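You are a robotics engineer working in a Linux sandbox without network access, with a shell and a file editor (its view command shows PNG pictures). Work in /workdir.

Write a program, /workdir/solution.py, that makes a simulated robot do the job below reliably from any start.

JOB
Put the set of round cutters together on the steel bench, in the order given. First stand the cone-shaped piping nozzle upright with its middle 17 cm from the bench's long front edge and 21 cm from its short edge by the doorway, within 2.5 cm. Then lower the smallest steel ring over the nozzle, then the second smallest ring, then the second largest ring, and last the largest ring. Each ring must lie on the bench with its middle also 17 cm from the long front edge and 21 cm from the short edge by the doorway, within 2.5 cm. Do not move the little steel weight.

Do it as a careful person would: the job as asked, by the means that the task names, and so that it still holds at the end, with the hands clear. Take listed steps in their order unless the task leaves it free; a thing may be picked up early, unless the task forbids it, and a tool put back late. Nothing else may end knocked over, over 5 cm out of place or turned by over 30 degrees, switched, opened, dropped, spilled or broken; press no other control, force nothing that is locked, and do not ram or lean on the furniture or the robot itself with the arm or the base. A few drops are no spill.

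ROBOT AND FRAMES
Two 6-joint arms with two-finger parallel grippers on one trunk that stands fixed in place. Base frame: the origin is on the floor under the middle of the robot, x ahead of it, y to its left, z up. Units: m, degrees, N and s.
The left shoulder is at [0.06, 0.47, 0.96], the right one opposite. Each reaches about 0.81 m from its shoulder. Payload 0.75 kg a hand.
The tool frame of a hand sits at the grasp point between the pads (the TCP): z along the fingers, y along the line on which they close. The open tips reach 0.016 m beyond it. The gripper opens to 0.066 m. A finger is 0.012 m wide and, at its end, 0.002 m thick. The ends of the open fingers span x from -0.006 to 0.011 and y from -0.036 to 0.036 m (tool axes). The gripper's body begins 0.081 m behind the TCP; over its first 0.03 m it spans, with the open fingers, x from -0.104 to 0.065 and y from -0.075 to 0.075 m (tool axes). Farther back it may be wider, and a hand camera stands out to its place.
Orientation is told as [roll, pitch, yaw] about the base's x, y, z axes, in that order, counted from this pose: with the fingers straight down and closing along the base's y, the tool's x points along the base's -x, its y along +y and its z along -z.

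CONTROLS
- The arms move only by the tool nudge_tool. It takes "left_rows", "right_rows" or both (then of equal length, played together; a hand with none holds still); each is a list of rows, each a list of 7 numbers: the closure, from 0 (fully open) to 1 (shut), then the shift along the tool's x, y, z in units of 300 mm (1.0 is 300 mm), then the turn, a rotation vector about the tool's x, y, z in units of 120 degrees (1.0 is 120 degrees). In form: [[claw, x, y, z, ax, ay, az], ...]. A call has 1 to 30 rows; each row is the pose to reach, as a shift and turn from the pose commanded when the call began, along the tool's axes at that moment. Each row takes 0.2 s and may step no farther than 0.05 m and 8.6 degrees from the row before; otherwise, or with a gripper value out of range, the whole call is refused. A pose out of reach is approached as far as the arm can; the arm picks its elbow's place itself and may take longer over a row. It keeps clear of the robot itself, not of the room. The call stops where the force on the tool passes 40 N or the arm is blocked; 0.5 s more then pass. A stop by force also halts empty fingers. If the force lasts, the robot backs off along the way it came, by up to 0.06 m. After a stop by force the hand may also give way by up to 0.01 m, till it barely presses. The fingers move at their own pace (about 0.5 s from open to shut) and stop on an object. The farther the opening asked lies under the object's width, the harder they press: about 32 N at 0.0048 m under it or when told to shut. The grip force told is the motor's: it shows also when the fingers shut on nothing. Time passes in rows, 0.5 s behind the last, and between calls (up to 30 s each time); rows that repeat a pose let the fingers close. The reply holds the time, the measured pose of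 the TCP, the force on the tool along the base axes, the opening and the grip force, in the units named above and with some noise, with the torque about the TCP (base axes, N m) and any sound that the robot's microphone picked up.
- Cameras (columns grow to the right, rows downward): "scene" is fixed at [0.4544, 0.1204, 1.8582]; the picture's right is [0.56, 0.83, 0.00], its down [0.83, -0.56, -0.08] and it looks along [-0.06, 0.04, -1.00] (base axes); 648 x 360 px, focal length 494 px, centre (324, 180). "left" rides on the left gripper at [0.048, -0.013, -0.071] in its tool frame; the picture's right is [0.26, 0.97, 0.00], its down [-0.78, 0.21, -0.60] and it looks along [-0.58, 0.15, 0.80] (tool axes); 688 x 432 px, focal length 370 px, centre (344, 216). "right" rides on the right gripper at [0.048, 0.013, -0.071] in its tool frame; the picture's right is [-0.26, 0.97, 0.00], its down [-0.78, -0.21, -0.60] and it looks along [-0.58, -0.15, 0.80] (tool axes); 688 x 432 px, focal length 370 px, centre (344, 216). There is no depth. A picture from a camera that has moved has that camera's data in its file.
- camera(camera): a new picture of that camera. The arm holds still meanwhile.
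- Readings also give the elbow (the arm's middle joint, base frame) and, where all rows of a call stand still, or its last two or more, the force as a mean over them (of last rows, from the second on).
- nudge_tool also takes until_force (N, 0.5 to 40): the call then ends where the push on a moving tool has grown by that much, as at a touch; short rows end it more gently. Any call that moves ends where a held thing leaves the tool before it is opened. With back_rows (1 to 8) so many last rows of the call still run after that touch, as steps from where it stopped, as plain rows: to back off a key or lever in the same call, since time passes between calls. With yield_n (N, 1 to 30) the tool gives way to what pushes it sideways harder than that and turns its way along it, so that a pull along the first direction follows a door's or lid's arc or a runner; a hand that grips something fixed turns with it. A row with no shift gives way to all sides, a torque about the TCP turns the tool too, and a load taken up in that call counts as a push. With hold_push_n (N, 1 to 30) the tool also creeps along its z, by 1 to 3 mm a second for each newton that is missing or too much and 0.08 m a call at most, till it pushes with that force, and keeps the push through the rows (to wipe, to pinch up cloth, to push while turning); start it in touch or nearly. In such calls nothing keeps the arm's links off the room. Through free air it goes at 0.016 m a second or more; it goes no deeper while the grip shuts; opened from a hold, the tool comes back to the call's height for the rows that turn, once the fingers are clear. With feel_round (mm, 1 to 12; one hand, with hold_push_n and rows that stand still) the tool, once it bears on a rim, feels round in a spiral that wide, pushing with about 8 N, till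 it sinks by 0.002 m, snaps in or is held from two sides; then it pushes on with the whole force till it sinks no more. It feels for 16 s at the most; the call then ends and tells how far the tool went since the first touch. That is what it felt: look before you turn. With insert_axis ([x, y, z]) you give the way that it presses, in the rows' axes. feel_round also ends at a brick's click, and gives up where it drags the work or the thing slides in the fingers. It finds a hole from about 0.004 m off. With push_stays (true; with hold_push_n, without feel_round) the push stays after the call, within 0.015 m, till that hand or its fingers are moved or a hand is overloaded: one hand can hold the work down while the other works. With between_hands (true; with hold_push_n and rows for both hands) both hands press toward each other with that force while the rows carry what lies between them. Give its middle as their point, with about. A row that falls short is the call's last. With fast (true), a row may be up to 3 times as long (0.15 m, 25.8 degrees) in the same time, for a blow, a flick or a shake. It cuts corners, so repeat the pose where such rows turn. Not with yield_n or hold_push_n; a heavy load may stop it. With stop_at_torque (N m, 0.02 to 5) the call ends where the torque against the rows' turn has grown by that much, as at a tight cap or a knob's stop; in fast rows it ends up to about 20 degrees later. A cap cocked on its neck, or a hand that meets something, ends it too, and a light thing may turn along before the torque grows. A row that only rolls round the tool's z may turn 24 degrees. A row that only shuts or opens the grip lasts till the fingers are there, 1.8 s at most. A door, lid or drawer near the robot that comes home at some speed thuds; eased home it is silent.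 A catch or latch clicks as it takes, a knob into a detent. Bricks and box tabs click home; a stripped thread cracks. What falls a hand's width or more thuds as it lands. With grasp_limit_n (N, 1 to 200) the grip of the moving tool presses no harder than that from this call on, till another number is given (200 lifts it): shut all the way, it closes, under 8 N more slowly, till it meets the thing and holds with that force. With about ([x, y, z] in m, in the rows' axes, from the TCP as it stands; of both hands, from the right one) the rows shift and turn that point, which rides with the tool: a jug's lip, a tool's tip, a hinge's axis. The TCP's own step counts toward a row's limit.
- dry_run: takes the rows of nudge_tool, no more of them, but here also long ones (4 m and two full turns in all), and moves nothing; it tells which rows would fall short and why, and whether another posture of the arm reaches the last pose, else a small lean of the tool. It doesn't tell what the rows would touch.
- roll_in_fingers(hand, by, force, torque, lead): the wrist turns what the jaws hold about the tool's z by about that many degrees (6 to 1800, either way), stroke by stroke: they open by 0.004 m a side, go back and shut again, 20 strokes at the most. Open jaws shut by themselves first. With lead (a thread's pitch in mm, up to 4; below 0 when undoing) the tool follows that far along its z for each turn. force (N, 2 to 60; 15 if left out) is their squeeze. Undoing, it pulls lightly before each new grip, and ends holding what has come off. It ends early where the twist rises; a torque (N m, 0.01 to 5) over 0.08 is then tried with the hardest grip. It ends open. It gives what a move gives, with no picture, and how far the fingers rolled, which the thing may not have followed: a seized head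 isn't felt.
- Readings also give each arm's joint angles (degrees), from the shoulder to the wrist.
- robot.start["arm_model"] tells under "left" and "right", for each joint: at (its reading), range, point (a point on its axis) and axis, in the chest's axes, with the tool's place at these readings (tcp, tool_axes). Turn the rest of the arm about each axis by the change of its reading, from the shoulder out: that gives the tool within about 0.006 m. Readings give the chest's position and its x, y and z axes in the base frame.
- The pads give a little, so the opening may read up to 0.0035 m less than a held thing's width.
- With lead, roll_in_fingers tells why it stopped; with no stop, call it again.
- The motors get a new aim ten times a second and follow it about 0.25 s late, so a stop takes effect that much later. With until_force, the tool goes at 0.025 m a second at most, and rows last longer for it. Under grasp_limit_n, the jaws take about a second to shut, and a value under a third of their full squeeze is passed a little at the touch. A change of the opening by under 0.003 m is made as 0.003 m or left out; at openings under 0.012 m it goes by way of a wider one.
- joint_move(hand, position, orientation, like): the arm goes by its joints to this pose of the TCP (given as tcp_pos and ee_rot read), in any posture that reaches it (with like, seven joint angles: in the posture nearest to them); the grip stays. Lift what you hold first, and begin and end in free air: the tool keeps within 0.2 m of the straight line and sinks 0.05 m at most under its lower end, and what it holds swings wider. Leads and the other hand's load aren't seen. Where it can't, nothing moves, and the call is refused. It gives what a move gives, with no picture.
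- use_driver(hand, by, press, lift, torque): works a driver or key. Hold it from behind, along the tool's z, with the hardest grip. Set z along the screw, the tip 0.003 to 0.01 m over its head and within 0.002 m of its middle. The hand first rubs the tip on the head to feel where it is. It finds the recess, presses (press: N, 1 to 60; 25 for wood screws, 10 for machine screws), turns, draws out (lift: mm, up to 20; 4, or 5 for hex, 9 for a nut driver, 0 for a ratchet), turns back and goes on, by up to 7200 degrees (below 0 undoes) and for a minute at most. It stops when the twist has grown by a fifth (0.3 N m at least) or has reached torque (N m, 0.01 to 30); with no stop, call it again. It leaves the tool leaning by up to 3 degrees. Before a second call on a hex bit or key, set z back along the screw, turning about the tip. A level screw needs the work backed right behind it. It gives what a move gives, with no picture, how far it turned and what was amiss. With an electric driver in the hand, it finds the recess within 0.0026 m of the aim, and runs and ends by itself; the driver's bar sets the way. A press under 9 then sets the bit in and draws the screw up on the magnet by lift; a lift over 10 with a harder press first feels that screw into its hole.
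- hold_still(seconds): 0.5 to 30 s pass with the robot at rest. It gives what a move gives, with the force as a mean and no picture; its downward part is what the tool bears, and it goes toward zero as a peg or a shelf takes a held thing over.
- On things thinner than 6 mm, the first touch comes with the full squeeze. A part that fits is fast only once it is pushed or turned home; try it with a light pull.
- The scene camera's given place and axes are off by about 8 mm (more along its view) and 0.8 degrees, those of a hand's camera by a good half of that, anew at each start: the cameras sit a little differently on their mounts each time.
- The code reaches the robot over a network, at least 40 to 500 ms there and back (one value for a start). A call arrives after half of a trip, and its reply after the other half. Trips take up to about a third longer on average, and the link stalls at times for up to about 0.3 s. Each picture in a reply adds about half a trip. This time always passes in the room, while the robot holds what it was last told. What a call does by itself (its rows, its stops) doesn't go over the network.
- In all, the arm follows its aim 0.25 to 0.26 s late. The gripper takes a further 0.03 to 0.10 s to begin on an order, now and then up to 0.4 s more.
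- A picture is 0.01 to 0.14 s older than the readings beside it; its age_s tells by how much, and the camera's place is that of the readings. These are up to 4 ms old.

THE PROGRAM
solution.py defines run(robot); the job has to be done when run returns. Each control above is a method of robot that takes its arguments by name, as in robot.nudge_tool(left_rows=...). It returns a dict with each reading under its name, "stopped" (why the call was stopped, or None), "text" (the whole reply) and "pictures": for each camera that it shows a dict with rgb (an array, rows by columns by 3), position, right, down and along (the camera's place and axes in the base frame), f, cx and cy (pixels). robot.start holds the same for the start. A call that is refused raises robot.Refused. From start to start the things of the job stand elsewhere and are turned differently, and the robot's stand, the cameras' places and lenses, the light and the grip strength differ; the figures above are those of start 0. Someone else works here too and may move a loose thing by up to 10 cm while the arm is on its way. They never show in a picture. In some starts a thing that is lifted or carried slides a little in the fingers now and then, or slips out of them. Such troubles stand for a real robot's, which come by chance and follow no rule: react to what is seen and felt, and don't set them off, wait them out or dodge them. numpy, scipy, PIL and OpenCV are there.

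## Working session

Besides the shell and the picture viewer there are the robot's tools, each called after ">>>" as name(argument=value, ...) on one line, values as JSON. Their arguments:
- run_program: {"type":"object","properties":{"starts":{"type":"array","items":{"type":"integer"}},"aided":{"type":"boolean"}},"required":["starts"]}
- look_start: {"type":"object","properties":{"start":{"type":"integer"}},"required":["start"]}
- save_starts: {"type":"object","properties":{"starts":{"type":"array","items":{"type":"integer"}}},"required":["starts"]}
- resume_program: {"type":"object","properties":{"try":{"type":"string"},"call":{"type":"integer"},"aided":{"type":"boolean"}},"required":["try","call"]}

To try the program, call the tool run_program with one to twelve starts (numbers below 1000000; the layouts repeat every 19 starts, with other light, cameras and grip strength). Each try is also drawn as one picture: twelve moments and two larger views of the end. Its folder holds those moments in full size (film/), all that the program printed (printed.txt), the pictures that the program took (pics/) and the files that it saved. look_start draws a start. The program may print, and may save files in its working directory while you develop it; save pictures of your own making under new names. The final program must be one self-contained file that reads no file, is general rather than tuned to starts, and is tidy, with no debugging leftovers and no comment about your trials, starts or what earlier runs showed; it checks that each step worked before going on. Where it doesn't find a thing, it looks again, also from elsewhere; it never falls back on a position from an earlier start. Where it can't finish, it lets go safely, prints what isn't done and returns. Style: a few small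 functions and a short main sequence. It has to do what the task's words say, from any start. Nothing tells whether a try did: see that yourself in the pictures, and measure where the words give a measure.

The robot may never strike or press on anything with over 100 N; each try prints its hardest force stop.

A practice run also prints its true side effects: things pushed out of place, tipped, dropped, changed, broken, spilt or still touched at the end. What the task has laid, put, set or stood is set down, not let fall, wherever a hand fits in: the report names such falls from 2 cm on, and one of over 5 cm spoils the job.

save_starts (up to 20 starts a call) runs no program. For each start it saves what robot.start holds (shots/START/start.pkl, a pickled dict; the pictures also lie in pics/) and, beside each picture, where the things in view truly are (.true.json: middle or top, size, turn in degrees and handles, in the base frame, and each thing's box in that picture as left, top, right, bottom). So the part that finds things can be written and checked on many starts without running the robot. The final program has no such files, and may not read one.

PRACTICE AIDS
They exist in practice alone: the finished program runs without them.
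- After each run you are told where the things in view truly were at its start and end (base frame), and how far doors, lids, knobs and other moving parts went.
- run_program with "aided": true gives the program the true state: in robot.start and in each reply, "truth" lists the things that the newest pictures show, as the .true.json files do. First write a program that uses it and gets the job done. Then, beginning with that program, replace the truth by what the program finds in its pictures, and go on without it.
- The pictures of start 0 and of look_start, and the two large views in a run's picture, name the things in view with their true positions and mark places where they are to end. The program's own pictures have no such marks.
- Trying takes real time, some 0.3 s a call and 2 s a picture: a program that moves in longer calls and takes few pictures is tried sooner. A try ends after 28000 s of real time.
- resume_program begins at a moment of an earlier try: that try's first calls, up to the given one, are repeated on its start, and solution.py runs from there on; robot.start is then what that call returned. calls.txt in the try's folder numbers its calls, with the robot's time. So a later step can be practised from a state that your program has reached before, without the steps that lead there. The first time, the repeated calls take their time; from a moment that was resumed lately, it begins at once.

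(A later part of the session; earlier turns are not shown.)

```bash
cd /workdir && export OMP_NUM_THREADS=1 OPENBLAS_NUM_THREADS=1; cut -c1-160 runs/017_start2/log.txt | head -90; python vw.py 017_start2 0 1 2 3 4 5
```

```text
   joint_move left None [5.9, -32.2, 0.0, 114.2, 0.0, 98.8, 0.0]
   joint_move right None [6.2, -32.3, 0.0, 114.2, 0.0, 99.1, 0.0]
SURVEY goal [433.3 -75.7] nest off [0. 0.] {'54': [348, -38], '74': [282, -98], '44': [606, -132], '64': [348, -158]} [[576, 72], [246, -598], [676, -84]] t 27 
PLAN nozzle l +40/0 s2.1
    [576.  72. 900.] [433.3 -75.7] offset [0. 0. 0.] twist [0. 0. 0.]
 #4 l inspect z85 err [-3.4  2.1 -5.9] 0.7 F [-17   0   0] o65.9
   pic0 nozzle sup 0.79 share 1.00 d [27.1  6.7  7.5] [-3.7  1.6  0.4] lean 4 inspect
   pic0 weight sup 0.50 share 1.00 d [-1.7  0.6  1.1] [-0.7  0.5  0. ] lean 1 is_weight
   pic0 nozzle sup 0.80 share 1.00 d [-1.6  0.9  1.1] [0.4 0.7 0.4] lean 4 is_weight
PLAN nozzle l +50/0 s11.2
    [605.1  83.4 907.1] [433.3 -75.7] offset [0. 0. 0.] twist [3.9 1.  0. ]
 #6 l inspect z85 err [-0.5  2.4 -0.2] 0.4 F [-22   3  -1] o65.9
   pic1 nozzle sup 0.72 share 0.92 d [ -9.8  -3.1 -12.1] [-0.7  3.  -3.5] lean 3 inspect
   pic1 weight sup 0.38 share 0.87 d [-4.   0.7  2.7] [1.5 0.2 0. ] lean 1 is_weight
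   pic1 nozzle sup 0.74 share 0.92 d [ 0.6  0.3 -0.4] [0.2 1.  0.7] lean 4 is_weight
 #9 l take z57 err [-0.5 -0.1 -2.3] 0.6 F [-24   4  -1] o41.9
 #10 l take z47 err [ 1.8 -0.6  0.5] 0.3 F [-26   2  -1] o41.9
   pic2 nozzle sup 0.78 share 1.00 d [-0.5 -0.9 -1.2] [-0.1  0.6  1.8] lean 1 take
 #12 l take z27 err [ 2.3 -1.6  0.7] 0.8 F [-27   3  -2] o41.9
 #13 l take z27 err [ 0.1 -0.5  0.7] 0.2 F [13 -2 -5] o41.9
 #15 l take z86 err [ 0.2 -0.1  3. ] 0.3 F [-6  2 -8] o15.8
 #16 l set_down z80 err [-1.2  0.3 -1.6] 0.3 F [-31  -8  -4] o15.8
   pic3 nozzle sup 0.76 share 0.81 d [-0.9 -1.5  0.9] [0.5 0.9 1. ] lean 1 check
 #18 l set_down z35 err [ 1.1 -1.   7.8] 1.0 F [15  5 11] o15.8
 #19 l set_down z35 err [ 1.8 -0.9  7.5] 1.2 F [18  5 14] o15.8
 #20 l set_down z35 err [ 1.4 -1.1  7.2] 1.1 F [-6 -2 10] o15.8
 #21 l set_down z35 err [ 0.9 -1.1  7.3] 0.8 F [-18  -7   6] o15.8
 #22 l touch_down z37 err [0.9 0.5 5.3] 0.4 F [ 1  0 10] o15.8
 #24 l let_go z70 err [-1.6  0.2  0.1] 0.4 F [27  5 -3] o41.9
 #26 l park z190 err [-0.8  0.2  3.1] 1.2 F [ 7 -1  3] o65.9
SURVEY goal [433.3 -75.7] nest off [-35.3 -12.3] {'54': [342, -32], '74': [282, -98], '44': [606, -132], '64': [348, -158]} [[242, -600], [676, -84]] t 234 call
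SURVEY goal [433.3 -75.7] nest off [0. 0.] {'54': [342, -32], '74': [282, -98], '44': [606, -132], '64': [348, -158]} [[398, -88], [242, -600], [676, -84]] t 24
PLAN nozzle r +10/0 s0.3
    [398. -88. 900.] [433.3 -75.7] offset [0. 0. 0.] twist [0. 0. 0.]
 #29 r inspect z98 err [ 0.7  1.4 -4.3] 0.5 F [-14   1  -3] o65.9
   pic4 nozzle sup 0.79 share 1.00 d [23.  14.1  3.8] [  2.1  -0.1 -10.9] lean 2 inspect
   pic4 weight sup 0.48 share 1.00 d [-1.  -1.8  2.2] [ 0.8  0.9 -0. ] lean 1 is_weight
   pic4 nozzle sup 0.80 share 1.00 d [-0.  -0.2  0.3] [ 0.1 -0.1 -0.2] lean 2 is_weight
PLAN nozzle r +10/0 s0.1
    [420.5 -77.1 901.7] [433.3 -75.7] offset [0. 0. 0.] twist [-1.2  1.7  0. ]
 #31 r inspect z98 err [-2.1 -1.1  1.6] 0.4 F [ 1 -2  4] o65.9
   pic5 nozzle sup 0.79 share 1.00 d [-2.1  0.1 -0.1] [0.3 0.3 0.8] lean 0 inspect
   pic5 weight sup 0.50 share 1.00 d [ 3.4  2.7 -2.5] [-0.4 -1.1 -0. ] lean 1 is_weight
   pic5 nozzle sup 0.79 share 1.00 d [ 0.   0.1 -0.2] [-0.   0.1  0.1] lean 0 is_weight
 #34 r take z75 err [-0.1  0.2 -0.8] 0.1 F [-3 -1  2] o41.9
 #35 r take z61 err [0.2 0.1 1.2] 0.1 F [4 0 6] o41.9
   pic6 nozzle sup 0.79 share 1.00 d [-1.1  0.9 -1.3] [-0.2  0.1 -0.5] lean 0 take
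 #37 r take z30 err [-0.4 -1.8  0. ] 0.2 F [4 0 7] o41.9
 #39 r take z69 err [-0.4  1.1 -1.3] 0.2 F [-1 -1 -9] o17.9
 #40 r set_down z69 err [-0.5  0.3  0.6] 0.1 F [-20   1  -5] o17.8
   pic7 nozzle sup 0.80 share 0.89 d [ 1.1 -1.4  0.6] [ 0.   0.2 -0.3] lean 0 check
 #42 r set_down z40 err [ 1.  -0.6 -0.2] 0.2 F [4 0 6] o17.8
 #43 r touch_down z35 err [-0.8  0.  -0.7] 0.0 F [5 0 5] o17.8
 #44 r touch_down z29 err [-0.4  0.   0. ] 0.0 F [1 0 7] o17.8
 #45 r touch_down z24 err [ 1.4 -0.   4.9] 0.6 F [13 -1 16] o17.8
 #47 r let_go z72 err [-0.1  0.5 -2.9] 0.4 F [-1  1 -8] o41.8
 #49 r park z190 err [-1.3  3.2  2.4] 0.8 F [9 3 5] o65.8
SURVEY goal [433.3 -75.7] nest off [-19.3 -10.3] {'54': [342, -32], '74': [282, -98], '44': [606, -132], '64': [348, -158]} [[676, -84]] t 399 call 50
SURVEY goal [433.3 -75.7] nest off [0. 0.] {'54': [342, -32], '74': [282, -98], '44': [606, -132], '64': [348, -158]} [[414, -86], [676, -84]] t 415 call 51
PLAN nozzle r +10/0 s0.1
    [414. -86. 900.] [433.3 -75.7] offset [-1.6 -0.4 -0.2] twist [-1.6  1.7  0. ]
 #52 r inspect z98 err [ 0.8  0.3 -1.8] 0.2 F [ 4 -1  7] o65.8
   pic8 nozzle sup 0.79 share 1.00 d [22.9 10.3  1.7] [ -0.3   0.1 -13.3] lean 0 inspect
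   pic8 weight sup 0.41 share 1.00 d [ 0.1 -1.4  0.1] [-2.  -1.7 -0. ] lean 3 is_weight
   pic8 nozzle sup 0.78 share 1.00 d [-0.  -0.   0.1] [ 0.  -0.1  0.3] lean 0 is_weight
PLAN nozzle r +10/0 s0.2
    [437.1 -75.2 902. ] [433.3 -75.7] offset [-1.6 -0.4 -0.2] twist [-1.5  1.4  0. ]
 #54 r inspect z98 err [-0.4  0.1 -0.1] 0.3 F [4 0 6] o65.8
   pic9 nozzle sup 0.81 share 1.00 d [ 0.1  1.3 -0.6] [ 0.3 -0.2  1.6] lean 0 inspect
   pic9 weight sup 0.45 share 1.00 d [ 2.2  2.  -0.8] [ 0.3 -0.8 -0. ] lean 1 is_weight
   pic9 nozzle sup 0.81 share 1.00 d [-0.  -0.   0.1] [-0.  -0.  -0.1] lean 0 is_weight
 #57 r take z75 err [1.7 0.1 0.6] 0.3 F [-9 -1 -1] o41.8
 #58 r take z60 err [ 0.7  0.9 -1.6] 0.5 F [4 1 6] o41.8
   pic10 nozzle sup 0.81 share 1.00 d [-1.3  0.3 -0.5] [-0.1  0.1 -0.6] lean 0 take
 #60 r take z30 err [-0.7 -0.8 -1.9] 0.2 F [ 3 -1  5] o41.8
 #62 r take z67 err [-0.5  0.4 -0.8] 0.4 F [-2  0 -9] o18.6
 #63 r set_down z66 err [ 0.6 -0.9  2.6] 0.4 F [27 -1  4] o18.6
   pic11 nozzle sup 0.82 share 0.87 d [ 0.9 -1.4  0. ] [-0.1  0.2  0.1] lean 0 check
 #65 r set_down z38 err [0.1 0.7 0.4] 0.1 F [1 0 5] o18.6
 #66 r touch_down z33 err [ 0.1 -0.1  0.1] 0.0 F [ 3 -1  6] o18.6
 #67 r touch_down z28 err [0.4 0.3 0.9] 0.1 F [4 0 6] o18.6
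 #68 r touch_down z24 err [0.3 0.1 3.3] 0.5 F [12  0 15] o18.6
 #70 r let_go z72 err [-1.1 -1.2 -1.2] 0.3 F [-1  0 -8] o41.6
 #72 r park z190 err [-0.4  1.3  3.4] 0.9 F [10  2  6] o65.6
SURVEY goal [433.3 -75.7] nest off [-21.3  -8.3] {'54': [342, -32], '74': [282, -98], '44': [606, -132], '64': [348, -158]} [[676, -84]] t 566 call 73
SURVEY goal [433.3 -75.7] nest off [0. 0.] {'54': [342, -32], '74': [282, -98], '44': [606, -132], '64': [348, -158]} [[412, -84], [578, -146], [676, -84]] t 58
PLAN nozzle r +10/0 s0.1
    [412. -84. 900.] [433.3 -75.7] offset [-1.8  0.4 -1. ] twist [-1.6  1.7  0. ]
 #75 r inspect z97 err [ 1.2 -1.7 -2.9] 0.3 F [ 3 -1  7] o65.6
   pic12 nozzle sup 0.79 share 1.00 d [22.6  8.2  2.5] [ -0.1   0.1 -12.6] lean 0 inspect
```

View /workdir/pics/a.png

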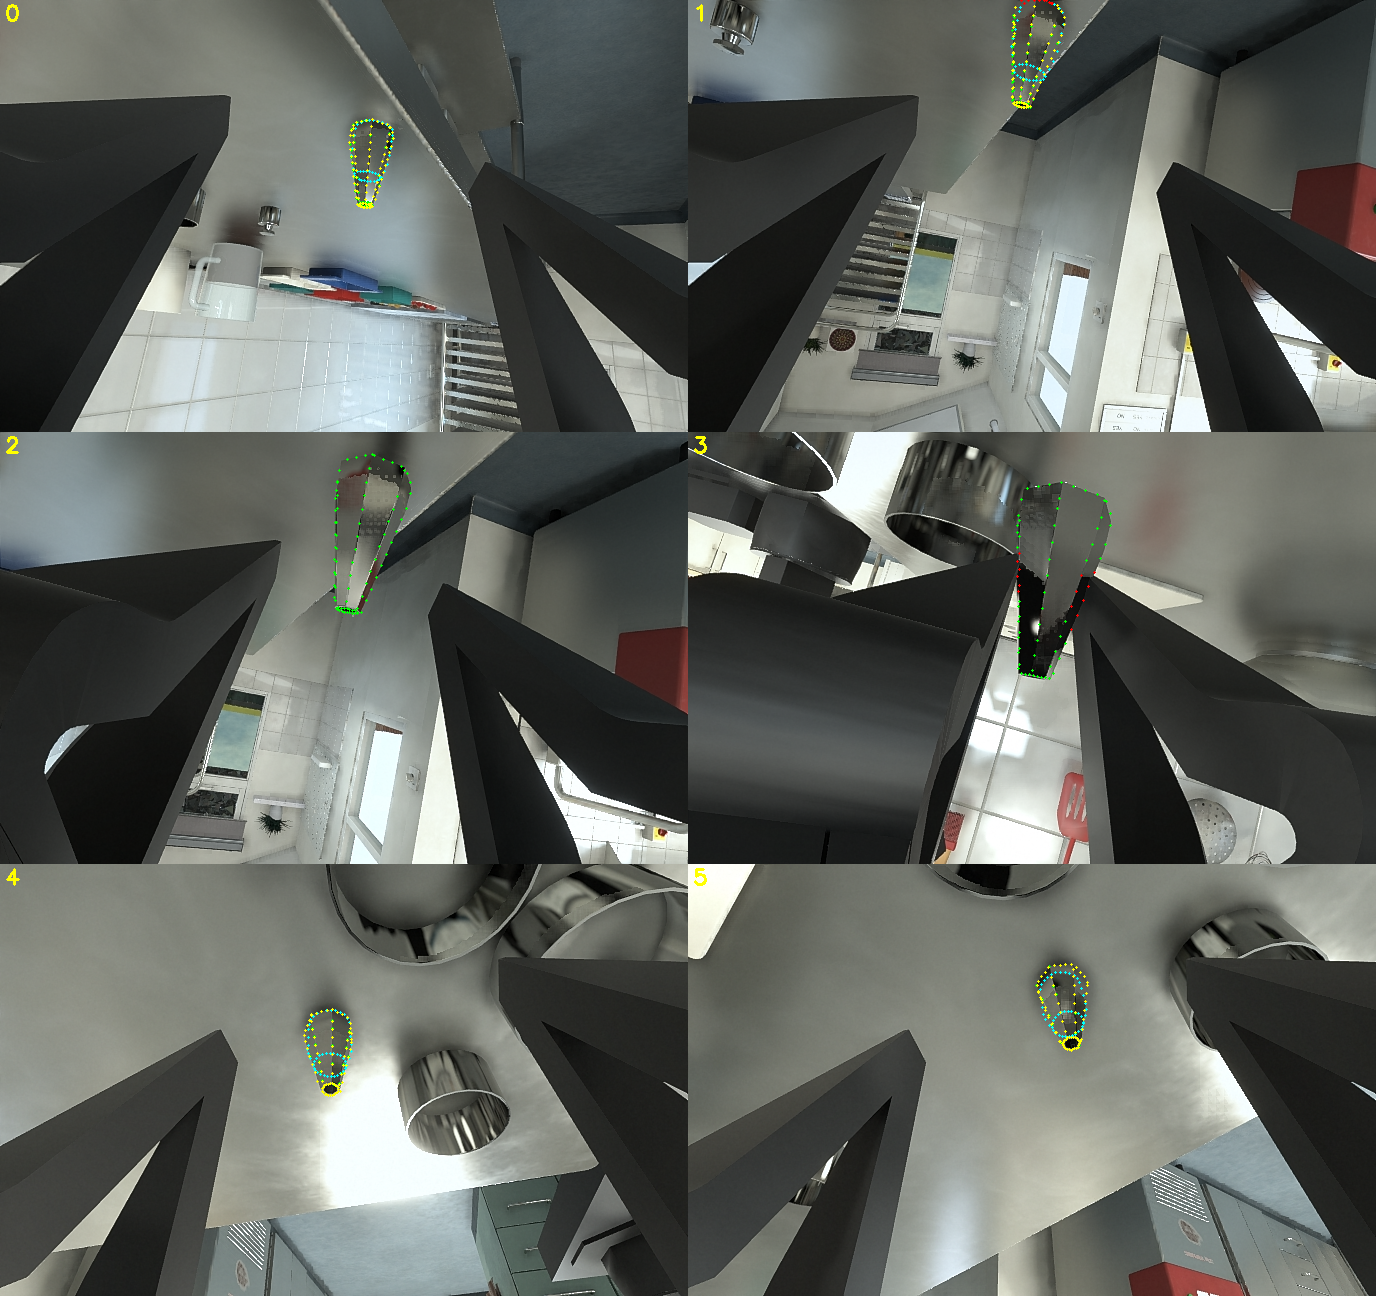

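```bash
cd /workdir && export OMP_NUM_THREADS=1 OPENBLAS_NUM_THREADS=1; awk '/PLAN 54/,/Done/' runs/017_start10/log.txt | cut -c1-140 | grep -v "touch_down\|park\|let_go"
```

```text
PLAN 54 mm  l -20/0 s6.1
    [482.  80. 900.] [524. 134.] offset [0.9 2.1 4.7] twist [2.4 1.8 0. ]
 #52 l inspect z115 err [-0.1  1.1 -3.5] 0.3 F [6 1 8] o65.9
   pic9 54 mm ring sup 0.87 share 1.00 d [-2.3 -5.6  2.5] [-0.6  0.4 -0. ] lean 1 inspect
 #54 l read_nest z117 err [-2.   0.8  0.6] 0.2 F [-8  0 -1] o65.9
   pic10 Nest44 sup 0.78 share 1.00 d [-2.   3.5  0.2] [-0.  -0.1  0. ] lean 0 read_nest
   pic10 nozzle sup 0.61 share 1.00 d [-1.1  1.8 -0.1] [-0.   0.   6.3] lean 0 read_nest
 #57 l take z76 err [0.2 0.  1. ] 0.2 F [4 1 6] o65.9
 #58 l take z62 err [ 0.6 -0.3  1.3] 0.3 F [4 1 7] o65.9
   pic11 54 mm ring sup 0.87 share 1.00 d [ 1.3  0.3 -0.2] [ 0.1 -0.3  0. ] lean 0 take
 #60 l take z34 err [ 0.5 -0.3 -1.7] 0.2 F [5 1 5] o65.9
 #62 l take z72 err [-0.4  0.2 -3.9] 0.2 F [ -1  -1 -10] o50.4
 #63 l bring_over z88 err [-1.8  0.1  1. ] 0.4 F [ -1   1 -10] o50.4
   pic12 54 mm ring sup 0.52 share 0.88 d [ 0.   0.1 -0.3] [0.3 0.3 0. ] lean 1 check
 #65 l bring_over z89 err [-0.5 -0.5  1.2] 0.3 F [11  0 -4] o50.4
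   pic13 54 mm ring sup 0.78 share 0.86 d [ 0.1 -0.3 -0.1] [-0.1  0.2 -0. ] lean 0 check
   pic13 Nest44+no sup 0.74 share 1.00 d [ 0.5  0.5 -1.6] [0.4 0.3 0. ] lean 0 follow_nest
      foot [-1.  -0.7 28.7] askew 0.5
   pic13 Nest44 sup 0.78 share 1.00 d [-0.  -0.   0.3] [-0. -0. -0.] lean 0 follow_nest
      foot [-1.  -0.7 28.4] askew 0.5
 #67 l lower_over z68 err [0.6 1.2 1.7] 0.4 F [ 4 -1  6] o50.4
 #68 l lower_over z68 err [-0.4  0.4 -2. ] 0.4 F [-4  0  1] o50.4
 #69 l lower_over z68 err [-0.2 -0.  -1.3] 0.2 F [18  1  0] o50.4
   pic14 54 mm ring sup 0.84 share 0.85 d [-0.2  0.2  1.7] [-0.8 -0.4  0. ] lean 0 check
   pic14 Nest44+no sup 0.70 share 1.00 d [ 0.2 -0.4  0.1] [-0.2 -0.1 -0. ] lean 0 follow_nest
      foot [-0.5  0.6  6.3] askew 0.6
   pic14 Nest44 sup 0.75 share 1.00 d [-0.   0.   0.2] [ 0. -0. -0.] lean 0 follow_nest
      foot [-0.5  0.5  6.1] askew 0.6
 #71 l lower_over z66 err [-0.8  0.7 -1. ] 0.3 F [-23  -1  -6] o50.4
 #72 l lower_over z66 err [ 1.1  0.  -0.1] 0.3 F [-7  1  2] o50.4
 #73 l lower_over z66 err [-0.6 -0.8 -1.5] 0.4 F [0 0 3] o50.4
 #74 l lower_over z66 err [-0.5 -1.1 -1.6] 0.4 F [22  1  1] o50.4
 #75 l lower_over z48 err [0.5 0.9 0.2] 0.4 F [4 0 6] o50.4
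   pic15 54 mm ring sup 0.77 share 0.88 d [-0.9  2.4 -3.5] [6.6 2.3 0. ] lean 7 check
   pic15 Nest44+no sup 0.65 share 1.00 d [-0.   1.2  0.1] [ 2.2  0.4 -0. ] lean 2 follow_nest
      foot [ -0.    2.7 -15.3] askew 4.6
   pic15 Nest44 sup 0.76 share 1.00 d [-0.   0.   0.3] [ 0. -0. -0.] lean 2 follow_nest
      foot [  0.    2.7 -15.5] askew 4.6
 #77 l lower_over z45 err [-0.3  0.7 -0.1] 0.3 F [23  1  0] o50.4
SURVEY goal [518.4 135.2] nest off [ 7.6 -3.2] {'74': [442, -8], '64': [530, -4]} [[720, 274]] t 561 call 87
PLAN 64 mm  l -35/-1 s3.8
    [530.  -4. 900.] [526. 132.] offset [-2.7  1.   7.3] twist [3.1 1.9 0. ]
 #89 l inspect z113 err [ 0.2 -1.3 -8.8] 1.1 F [-25   0  -5] o65.9
   pic16 64 mm ring sup 0.83 share 1.00 d [ 2.   0.1 -4.6] [ 0.8 -0.4  0. ] lean 1 inspect
 #91 l read_nest z109 err [-2.5  0.8  1.5] 0.3 F [-13   0   0] o65.9
   pic17 Nest54 sup 0.94 share 1.00 d [-4.7  4.1 -0.7] [-0.3 -0.4 -0. ] lean 1 read_nest
   pic17 Nest44 sup 0.86 share 1.00 d [-0.2 -0.1  0.4] [0. 0. 0.] lean 1 read_nest
   pic17 nozzle sup 0.62 share 1.00 d [-1.4  3.3 -0.1] [-0.   0.   6.1] lean 1 read_nest
 #94 l take z72 err [-2.2  0.3 -2.4] 0.5 F [-20   0  -2] o28.1
 #95 l take z60 err [0.5 0.1 1. ] 0.3 F [-22   0  -2] o28.1
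   pic18 64 mm ring sup 0.76 share 0.79 d [ 1.1  1.4 -0. ] [-0.   0.1 -0. ] lean 0 take
 #97 l take z35 err [ 0.6 -1.4  0.6] 0.4 F [-21   1   0] o28.1
 #99 l take z77 err [-1.1  0.7  2.1] 0.3 F [-1 -1 -9] o4.0
 #100 l bring_over z92 err [-0.5 -0.7  2.1] 0.2 F [ -1   1 -10] o4.0
   pic19 64 mm ring sup 0.70 share 0.56 d [-3.2  2.1  1.6] [-1.3 -0.8 -0. ] lean 2 check
 #102 l bring_over z91 err [0.9 1.3 2.4] 0.3 F [21 -1  1] o4.0
   pic20 64 mm ring sup 0.73 share 0.55 d [-0.4  0.1 -0.5] [ 0.  -2.3  0. ] lean 3 check
   pic20 Nest54+44+no sup 0.88 share 0.14 d [0.9 0.9 1.6] [1.1 0.2 0. ] lean 1 follow_nest
      foot [ 0.3  0.  26.5] askew 2.8
   pic20 Nest54 sup 0.85 share 0.26 d [-0.   0.1  0. ] [-0.  0.  0.] lean 1 follow_nest
      foot [ 0.4 -0.1 26.4] askew 2.8
 #104 l lower_over z73 err [-1.8  0.3 -0.6] 0.4 F [-14   0  -2] o4.0
 #105 l lower_over z73 err [ 0.4  1.2 -0.7] 0.4 F [-18   2  -5] o4.0
 #106 l lower_over z73 err [-0.2 -0.1  0.6] 0.2 F [21  0  1] o4.0
   pic21 64 mm ring sup 0.82 share 0.55 d [ 0.5 -0.1 -0.4] [-0.4  2.   0. ] lean 2 check
   pic21 Nest54+44+no sup 0.85 share 0.22 d [ 0.  -0.9  0. ] [-0.8  0.6  0. ] lean 0 follow_nest
      foot [-0.1  0.3  6.2] askew 1.3
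   pic21 Nest54 sup 0.78 share 0.39 d [-0.   0.1  0. ] [ 0. -0. -0.] lean 0 follow_nest
      foot [-0.   0.2  6.2] askew 1.3
 #108 l lower_over z74 err [-0.1 -0.4  1.4] 0.2 F [21  0  0] o4.0
 #109 l lower_over z56 err [ 2.6 -0.7  9.5] 1.3 F [ 8 -1 13] o4.0
 #110 l lower_over z71 err [-1.2 -0.8 -0.5] 0.1 F [  0   1 -10] o4.0
   pic22 64 mm ring sup 0.76 share 0.56 d [-0.2 -0.8 -1.2] [2.  0.5 0. ] lean 1 check
   pic22 Nest54+44+no sup 0.84 share 0.19 d [0.2 0.7 0.1] [ 0.1  0.1 -0. ] lean 0 follow_nest
      foot [ 0.4 -3.8  2. ] askew 1.4
   pic22 Nest54 sup 0.78 share 0.31 d [ 0.2 -0.1 -0.1] [ 0. -0. -0.] lean 0 follow_nest
      foot [ 0.2 -3.7  2.1] askew 1.4
 #112 l lower_over z74 err [-0.4 -0.8  1.1] 0.3 F [19 -2  0] o4.0
 #113 l lower_over z74 err [-0.4  1.4 -0.1] 0.4 F [-1  0  4] o4.0
 #114 l lower_over z74 err [-0.8 -0.7 -0.7] 0.2 F [-13   2  -3] o4.0
 #115 l lower_over z74 err [-0.7 -0.3 -2. ] 0.7 F [-18   2  -4] o4.0
   pic23 64 mm ring sup 0.76 share 0.54 d [0.2 0.  0. ] [-1.   0.4  0. ] lean 1 check
   pic23 Nest54+44+no sup 0.88 share 0.23 d [ 0.1 -0.1  0.2] [-0.  -0.1  0. ] lean 0 follow_nest
      foot [-0.9  0.6  3.6] askew 1.1
   pic23 Nest54 sup 0.82 share 0.32 d [ 0.1 -0.1 -0. ] [ 0. -0.  0.] lean 0 follow_nest
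      foot [-1.   0.7  3.6] askew 1.1
 #117 l lower_over z75 err [-0.  -0.4 -1.3] 0.2 F [-12   0  -2] o4.0
 #118 l lower_over z57 err [1.3 1.  7.5] 0.8 F [2 0 8] o4.0
 #119 l lower_over z70 err [-1.1  0.1 -0.6] 0.2 F [  0   1 -10] o4.0
   pic24 64 mm ring sup 0.70 share 0.55 d [0.3 0.2 0.8] [ 0.2 -2.5  0. ] lean 3 check
   pic24 Nest54+44+no sup 0.76 share 0.21 d [ 1.7  0.3 -0.8] [-0.3  0.2  0. ] lean 1 follow_nest
      foot [-0.4  0.3  2.6] askew 3.1
   pic24 Nest54 sup 0.66 share 0.30 d [-0.8 -0.3 -0.2] [ 0. -0. -0.] lean 1 follow_nest
      foot [0.3 0.6 2.8] askew 3.1
 #121 l lower_over z73 err [-1.1 -1.2  1.2] 0.3 F [-16   0  -3] o4.0
 #122 l lower_over z73 err [0.8 1.2 0.3] 0.6 F [-9 -1  2] o4.0
 #123 l lower_over z73 err [ 0.9 -0.3  1.9] 0.3 F [18  0 -1] o4.0
 #124 l lower_over z73 err [-0.4  0.3  0.7] 0.3 F [19  0 -1] o4.0
 #125 l lower_over z55 err [ 3.   0.2 11. ] 1.3 F [ 6 -1 13] o4.0
 #126 l lower_over z72 err [-0.5 -0.1  0.4] 0.2 F [ 0  1 -9] o4.0
   pic25 64 mm ring sup 0.70 share 0.58 d [ 0.2 -2.  -2.9] [-3.5  0.3 -0. ] lean 4 check
   pic25 Nest54+44+no sup 0.80 share 0.19 d [ 0.8 -0.2 -0.7] [ 0.2  0.3 -0. ] lean 1 follow_nest
      foot [ 1.9 -3.3  3.4] askew 4.3
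   pic25 Nest54 sup 0.77 share 0.34 d [0.3 1.4 0.5] [ 0.  0. -0.] lean 1 follow_nest
      foot [ 1.6 -4.7  2.9] askew 4.3
 #128 l lower_over z77 err [-1.6  0.  -0.7] 0.3 F [-17   2  -4] o4.0
 #129 l lower_over z77 err [ 0.8 -1.7  0.4] 0.3 F [-17   1  -4] o4.0
 #130 l lower_over z77 err [-0.1 -0.1  1.4] 0.7 F [21  0  1] o4.0
   pic26 64 mm ring sup 0.84 share 0.54 d [-0.8  2.8  3.3] [ 2.9  1.3 -0. ] lean 3 check
   pic26 Nest54+44+no sup 0.91 share 0.22 d [-1.  -0.5  0.1] [ 0.1 -0.1 -0. ] lean 1 follow_nest
      foot [ 0.7  3.2 10.7] askew 2.7
   pic26 Nest54 sup 0.88 share 0.33 d [-0.  -0.1 -0. ] [ 0. -0.  0.] lean 1 follow_nest
      foot [ 0.7  3.2 10.7] askew 2.7
 #132 l lower_over z73 err [-0.6 -0.9  1. ] 0.4 F [20 -1  0] o4.0
 #133 l lower_over z73 err [0.  0.5 1.2] 0.3 F [-7  0  2] o4.0
   pic27 64 mm ring sup 0.78 share 0.56 d [ 0.1 -0.1 -0.1] [ 0.2  0.2 -0. ] lean 1 check
   pic27 Nest54+44+no sup 0.85 share 0.22 d [ 0.7  0.4 -0.4] [-0.1  0.1  0. ] lean 1 follow_nest
      foot [-0.3 -0.3  7.6] askew 0.1
   pic27 Nest54 sup 0.77 share 0.38 d [-0. -0.  0.] [-0.  0.  0.] lean 1 follow_nest
      foot [-0.2 -0.2  7.6] askew 0.1
 #135 l lower_over z72 err [-0.3  0.1 -0.4] 0.2 F [4 0 6] o4.0
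 #136 l lower_over z54 err [-0.4  0.5 -0.7] 0.1 F [ 3 -2  6] o4.0
 #137 l put_away z57 err [-0.3 -0.9 -2.8] 0.4 F [ 8 -1  5] o4.0
Trouble: the 64 mm ring does not go over the 54 mm ring
SURVEY goal [518.4 135.2] nest off [ 7.6 -1.2] {'74': [442, -8], '64': [528, 0]} [[720, 274], [892, 720]] t 913 call 147
PLAN 64 mm  l -35/-1 s4.4
    [528.   0. 900.] [526. 134.] offset [-6.   3.7  2. ] twist [2.3 1.6 0. ]
 #149 l inspect z108 err [ 0.1 -0.4 -7.5] 1.1 F [-23   0  -4] o65.9
   pic28 64 mm ring sup 0.82 share 1.00 d [ 4.3 -3.3  0.8] [ 0.2  0.2 -0. ] lean 0 inspect
 #151 l read_nest z109 err [-1.   0.   0.3] 0.2 F [-16   0  -3] o65.9
   pic29 Nest54 sup 0.90 share 1.00 d [-4.   3.8 -0.8] [-0.1 -0.2  0. ] lean 0 read_nest
   pic29 Nest44 sup 0.87 share 1.00 d [ 0.9 -0.6  0.3] [-0.  0. -0.] lean 0 read_nest
   pic29 nozzle sup 0.69 share 1.00 d [-3.1  1.3 -0. ] [-0.   0.   5.9] lean 0 read_nest
 #154 l take z73 err [ 0.2 -0.7 -1.5] 0.5 F [-20   0  -2] o28.1
 #155 l take z60 err [ 2.  -0.5  2. ] 0.4 F [-21   0  -1] o28.1
   pic30 64 mm ring sup 0.74 share 0.80 d [ 1.   1.1 -0.4] [-0.3  0.  -0. ] lean 0 take
 #157 l take z35 err [ 1.  -1.8  1.4] 0.7 F [-21  -1  -1] o28.1
 #158 l take z35 err [0.9 0.3 0.2] 0.4 F [-24   1  -3] o28.1
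 #160 l take z76 err [-0.5  0.1 -1.7] 0.2 F [ -1   0 -10] o2.5
 #161 l bring_over z92 err [-0.9  0.7  2.6] 0.2 F [ 7 -1 -6] o2.5
   pic31 64 mm ring sup 0.72 share 0.50 d [-4.1  5.2  1.6] [-1.5 -1.5  0. ] lean 2 check
 #163 l bring_over z91 err [ 0.2 -0.3  3.7] 0.1 F [22 -2  2] o2.5
   pic32 64 mm ring sup 0.71 share 0.48 d [ 0.  -0.  -0.3] [-0.  0. -0.] lean 0 check
   pic32 Nest54+44+no sup 0.89 share 0.17 d [0.7 0.5 1.8] [-0.2  0.2 -0. ] lean 0 follow_nest
      foot [-0.7 -1.  27.6] askew 0.1
   pic32 Nest54 sup 0.85 share 0.31 d [-0.   0.  -0.1] [-0. -0.  0.] lean 0 follow_nest
      foot [-0.7 -1.  27.7] askew 0.1
 #165 l lower_over z73 err [-0.2  0.1 -0.1] 0.3 F [3 0 6] o2.5
   pic33 64 mm ring sup 0.77 share 0.49 d [ 0.2 -0.4 -0.8] [-0.2 -0.1  0. ] lean 1 check
   pic33 Nest54+44+no sup 0.86 share 0.22 d [ 0.3  0.2 -0.2] [-0.4  0.4 -0. ] lean 1 follow_nest
      foot [-0.5 -0.7  5.4] askew 0.6
   pic33 Nest54 sup 0.79 share 0.39 d [-0.   0.1  0.1] [-0. -0.  0.] lean 1 follow_nest
      foot [-0.5 -0.8  5.3] askew 0.6
 #167 l lower_over z73 err [-1.1 -0.4 -1.5] 0.5 F [-18  -1  -4] o2.5
 #168 l lower_over z73 err [-0.5 -0.3 -0.6] 0.3 F [-13   0  -2] o2.5
 #169 l lower_over z55 err [0.5 0.5 0.5] 0.2 F [ 2 -1  5] o2.5
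   pic34 64 mm ring sup 0.79 share 0.50 d [-0.9 -0.7 -0.4] [-0.8  2.8 -0. ] lean 4 check
   pic34 Nest54+44+no sup 0.86 share 0.24 d [ 0.4 -0.9 -2.1] [-0.5  0.6 -0. ] lean 2 follow_nest
      foot [-0.7  0.  -9.8] askew 2.1
   pic34 Nest54 sup 0.90 share 0.39 d [ 0.1 -0.1 -0.1] [-0.  0.  0.] lean 2 follow_nest
      foot [-0.8  0.2 -9.6] askew 2.1
 #171 l lower_over z47 err [ 0.1 -0.  -1.1] 0.3 F [6 0 6] o2.5
SURVEY goal [518.4 135.2] nest off [ 5.6 -5.2] {'74': [444, -8]} [[720, 276]] t 1094 call 177
PLAN 74 mm  l -25/1 s1.3
    [444.  -8. 900.] [524. 130.] offset [-5.5  3.8  2.2] twist [2.3 1.3 0. ]
 #178 l inspect z111 err [-0.1  0.7 -7.7] 0.9 F [-14   0  -2] o65.9
   pic35 74 mm ring sup 0.84 share 1.00 d [ 2.8 -6.5  4. ] [-0.3 -0.2  0. ] lean 0 inspect
 #180 l read_nest z115 err [-3.2  1.4  2.9] 0.3 F [4 1 7] o65.9
   pic36 Nest64 sup 0.86 share 1.00 d [ 0.1  2.8 -0.9] [-0. -0. -0.] lean 0 read_nest
   pic36 Nest54 sup 0.85 share 1.00 d [-0.8  0.3  0.5] [-0.  0.  0.] lean 0 read_nest
   pic36 Nest44 sup 0.89 share 1.00 d [0.8 0.3 0.7] [ 0. -0.  0.] lean 0 read_nest
   pic36 nozzle sup 0.67 share 1.00 d [-1.   5.  -0.2] [-0.   0.   7.6] lean 0 read_nest
 #183 l take z82 err [-2.2 -0.4  1.4] 0.1 F [1 1 6] o27.7
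 #184 l take z68 err [-1.7  0.7 -5.7] 0.7 F [-18   0  -2] o27.7
 #185 l take z68 err [ 0.3 -0.9  3. ] 0.5 F [ 1  0 -7] o27.7
   pic37 74 mm ring sup 0.65 share 0.47 d [ 0.9  0.4 -0.8] [-0.2 -0.1 -0. ] lean 0 take
 #187 l take z40 err [ 0.2 -1.   4.6] 0.5 F [-18   0   0] o27.7
 #188 l take z40 err [ 1.4  0.6 -1.3] 0.4 F [-19  -1  -1] o27.7
 #190 l take z78 err [-1.3  0.3 -2. ] 0.4 F [-2  0 -9] o2.9
 #191 l bring_over z94 err [-1.8  0.4 -0.2] 0.5 F [ -1  -1 -10] o2.9
   pic38 74 mm ring sup 0.38 share 0.41 d [-3.3  2.6 -0.6] [-0.2  1.   0. ] lean 1 check
   pic38 74 mm ring sup 0.39 share 0.41 d [-3.4  2.6 -0.6] [-0.3  1.1  0. ] lean 1 check
 #193 l put_away z58 err [ 0.2 -0.9  0.3] 0.2 F [4 0 6] o2.9
Trouble: the 74 mm ring is not seen in the hand
SURVEY goal [518.4 135.2] nest off [ 5.6 -5.2] {'74': [440, -6]} [[720, 276]] t 1268 call 204
PLAN 74 mm  l -35/1 s2.0
    [440.  -6. 900.] [524. 130.] offset [-2.8  0.7  5.3] twist [2.4 1.7 0. ]
 #206 l inspect z111 err [-1.   1.1 -5.5] 0.6 F [-16   0  -3] o65.9
   pic39 74 mm ring sup 0.79 share 1.00 d [ 3.4 -1.6  1.8] [-0.2  0.   0. ] lean 0 inspect
 #208 l read_nest z113 err [ 0.1  1.1 -0.4] 0.2 F [-17  -2  -2] o65.9
   pic40 Nest64 sup 0.91 share 1.00 d [-2.1  4.6 -1. ] [ 0.1  0.  -0. ] lean 0 read_nest
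   pic40 Nest54 sup 0.94 share 1.00 d [-0.7  0.1  0.4] [-0. -0.  0.] lean 0 read_nest
   pic40 Nest44 sup 0.89 share 1.00 d [1.1 0.2 0.5] [-0. -0.  0.] lean 0 read_nest
   pic40 nozzle sup 0.66 share 1.00 d [-1.3  5.2 -0.1] [ 0.  -0.   7.6] lean 0 read_nest
 #211 l take z77 err [-0.2  1.4  1.8] 0.2 F [-11  -1   1] o28.1
 #212 l take z64 err [-1.6 -0.8 -1.4] 0.2 F [-16  -1  -1] o28.1
   pic41 74 mm ring sup 0.66 share 0.50 d [ 0.9  0.9 -0.4] [-0.2 -0.5 -0. ] lean 1 take
 #214 l take z39 err [ 0.5 -0.7  0.1] 0.4 F [-17  -1   1] o28.1
 #216 l take z80 err [-0.6 -0.1 -0.2] 0.2 F [-1  0 -9] o2.2
 #217 l bring_over z96 err [-0.8 -1.  -0.7] 0.0 F [-1 -1 -9] o2.2
   pic42 74 mm ring sup 0.58 share 0.40 d [-3.9  0.6  0.5] [ 0.8 -0.4 -0. ] lean 1 check
 #219 l bring_over z96 err [-0.6  0.4  2.1] 0.2 F [17  1 -2] o2.2
   pic43 74 mm ring sup 0.69 share 0.38 d [ 0.2  0.2 -0.8] [ 0.1 -0.4  0. ] lean 0 check
   pic43 Nest64+54+44+no sup 0.94 share 0.25 d [-0.5  0.4 -0.3] [0.1 0.3 0. ] lean 0 follow_nest
      foot [ 0.4  0.5 27.5] askew 0.8
   pic43 Nest64 sup 0.94 share 0.39 d [-0.1 -0.   0. ] [ 0. -0. -0.] lean 0 follow_nest
      foot [ 0.5  0.5 27.5] askew 0.8
 #221 l lower_over z77 err [ 0.1 -0.7  2.5] 0.4 F [3 0 6] o2.2
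 #222 l lower_over z77 err [-0.3  0.6 -1.7] 0.3 F [-12  -2  -3] o2.2
 #223 l lower_over z77 err [-0.8  0.3 -0.4] 0.5 F [  0  -1 -10] o2.2
   pic44 74 mm ring sup 0.60 share 0.40 d [ 1.3 -1.6 -0.9] [-3.1  0.7  0. ] lean 3 check
   pic44 Nest64+54+44+no sup 0.89 share 0.38 d [0.5 0.1 0.3] [-0.1 -0.4 -0. ] lean 0 follow_nest
      foot [ 0.4 -0.8  4.4] askew 2.9
   pic44 Nest64 sup 0.85 share 0.44 d [-0.  -0.  -0.1] [-0. -0. -0.] lean 0 follow_nest
      foot [ 0.4 -0.8  4.5] askew 2.9
 #225 l lower_over z76 err [-1.4 -0.2  0.5] 0.1 F [ 2  0 -9] o2.2
 #226 l lower_over z76 err [-0.1 -0.1  2.4] 0.2 F [-12   0  -1] o2.2
 #227 l lower_over z76 err [-0.5 -1.3 -0.8] 0.4 F [3 0 6] o2.2
 #228 l lower_over z76 err [-1.4 -0.3 -3.4] 0.5 F [-19  -2  -3] o2.2
 #229 l lower_over z58 err [ 0.7 -0.5  5.1] 0.6 F [2 0 5] o2.2
   pic45 74 mm ring sup 0.68 share 0.37 d [-0.7  1.  -2. ] [ 0.3 -1.8  0. ] lean 2 check
   pic45 Nest64+54+44+no sup 0.77 share 0.36 d [-0.9  0.   0.5] [0.1 0.  0. ] lean 0 follow_nest
      foot [ 0.7  0.  -9.2] askew 2.3
   pic45 Nest64 sup 0.91 share 0.40 d [ 0.6 -0.4 -0.7] [-0.  0.  0.] lean 0 follow_nest
      foot [ 0.   0.4 -8.4] askew 2.3
 #231 l lower_over z54 err [-1.2  0.1 -6.4] 0.7 F [-18  -2  -2] o2.2
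 #232 l lower_over z54 err [-0.3 -0.2  1.5] 0.2 F [-2 -1 -9] o2.2
SURVEY goal [518.4 135.2] nest off [ 7.6 -5.2] {} [[720, 274]] t 1488 call 238
 #240 l read_nest z112 err [-0.5  0.2 -3.8] 0.6 F [-16   0  -2] o65.2
   pic46 Nest74 sup 0.82 share 1.00 d [ 1.  -1.1 -4.2] [ 0.1 -0.2 -0. ] lean 0 read_nest
   pic46 Nest64 sup 0.84 share 1.00 d [-0.7 -2.2  0.1] [0. 0. 0.] lean 0 read_nest
   pic46 Nest54 sup 0.78 share 1.00 d [-1.2  0.9  0.2] [-0. -0. -0.] lean 0 read_nest
   pic46 Nest44 sup 0.79 share 0.94 d [-0.1  1.1  0.2] [0. 0. 0.] lean 0 read_nest
   pic46 nozzle sup 0.70 share 0.94 d [-1.3  6.1  0. ] [-0.   0.   6.6] lean 0 read_nest
Done.
```

```bash
cd /workdir && export OMP_NUM_THREADS=1 OPENBLAS_NUM_THREADS=1; python vw.py 017_start10 38 38r 43 44 20 21
```

```text
(no output)
```

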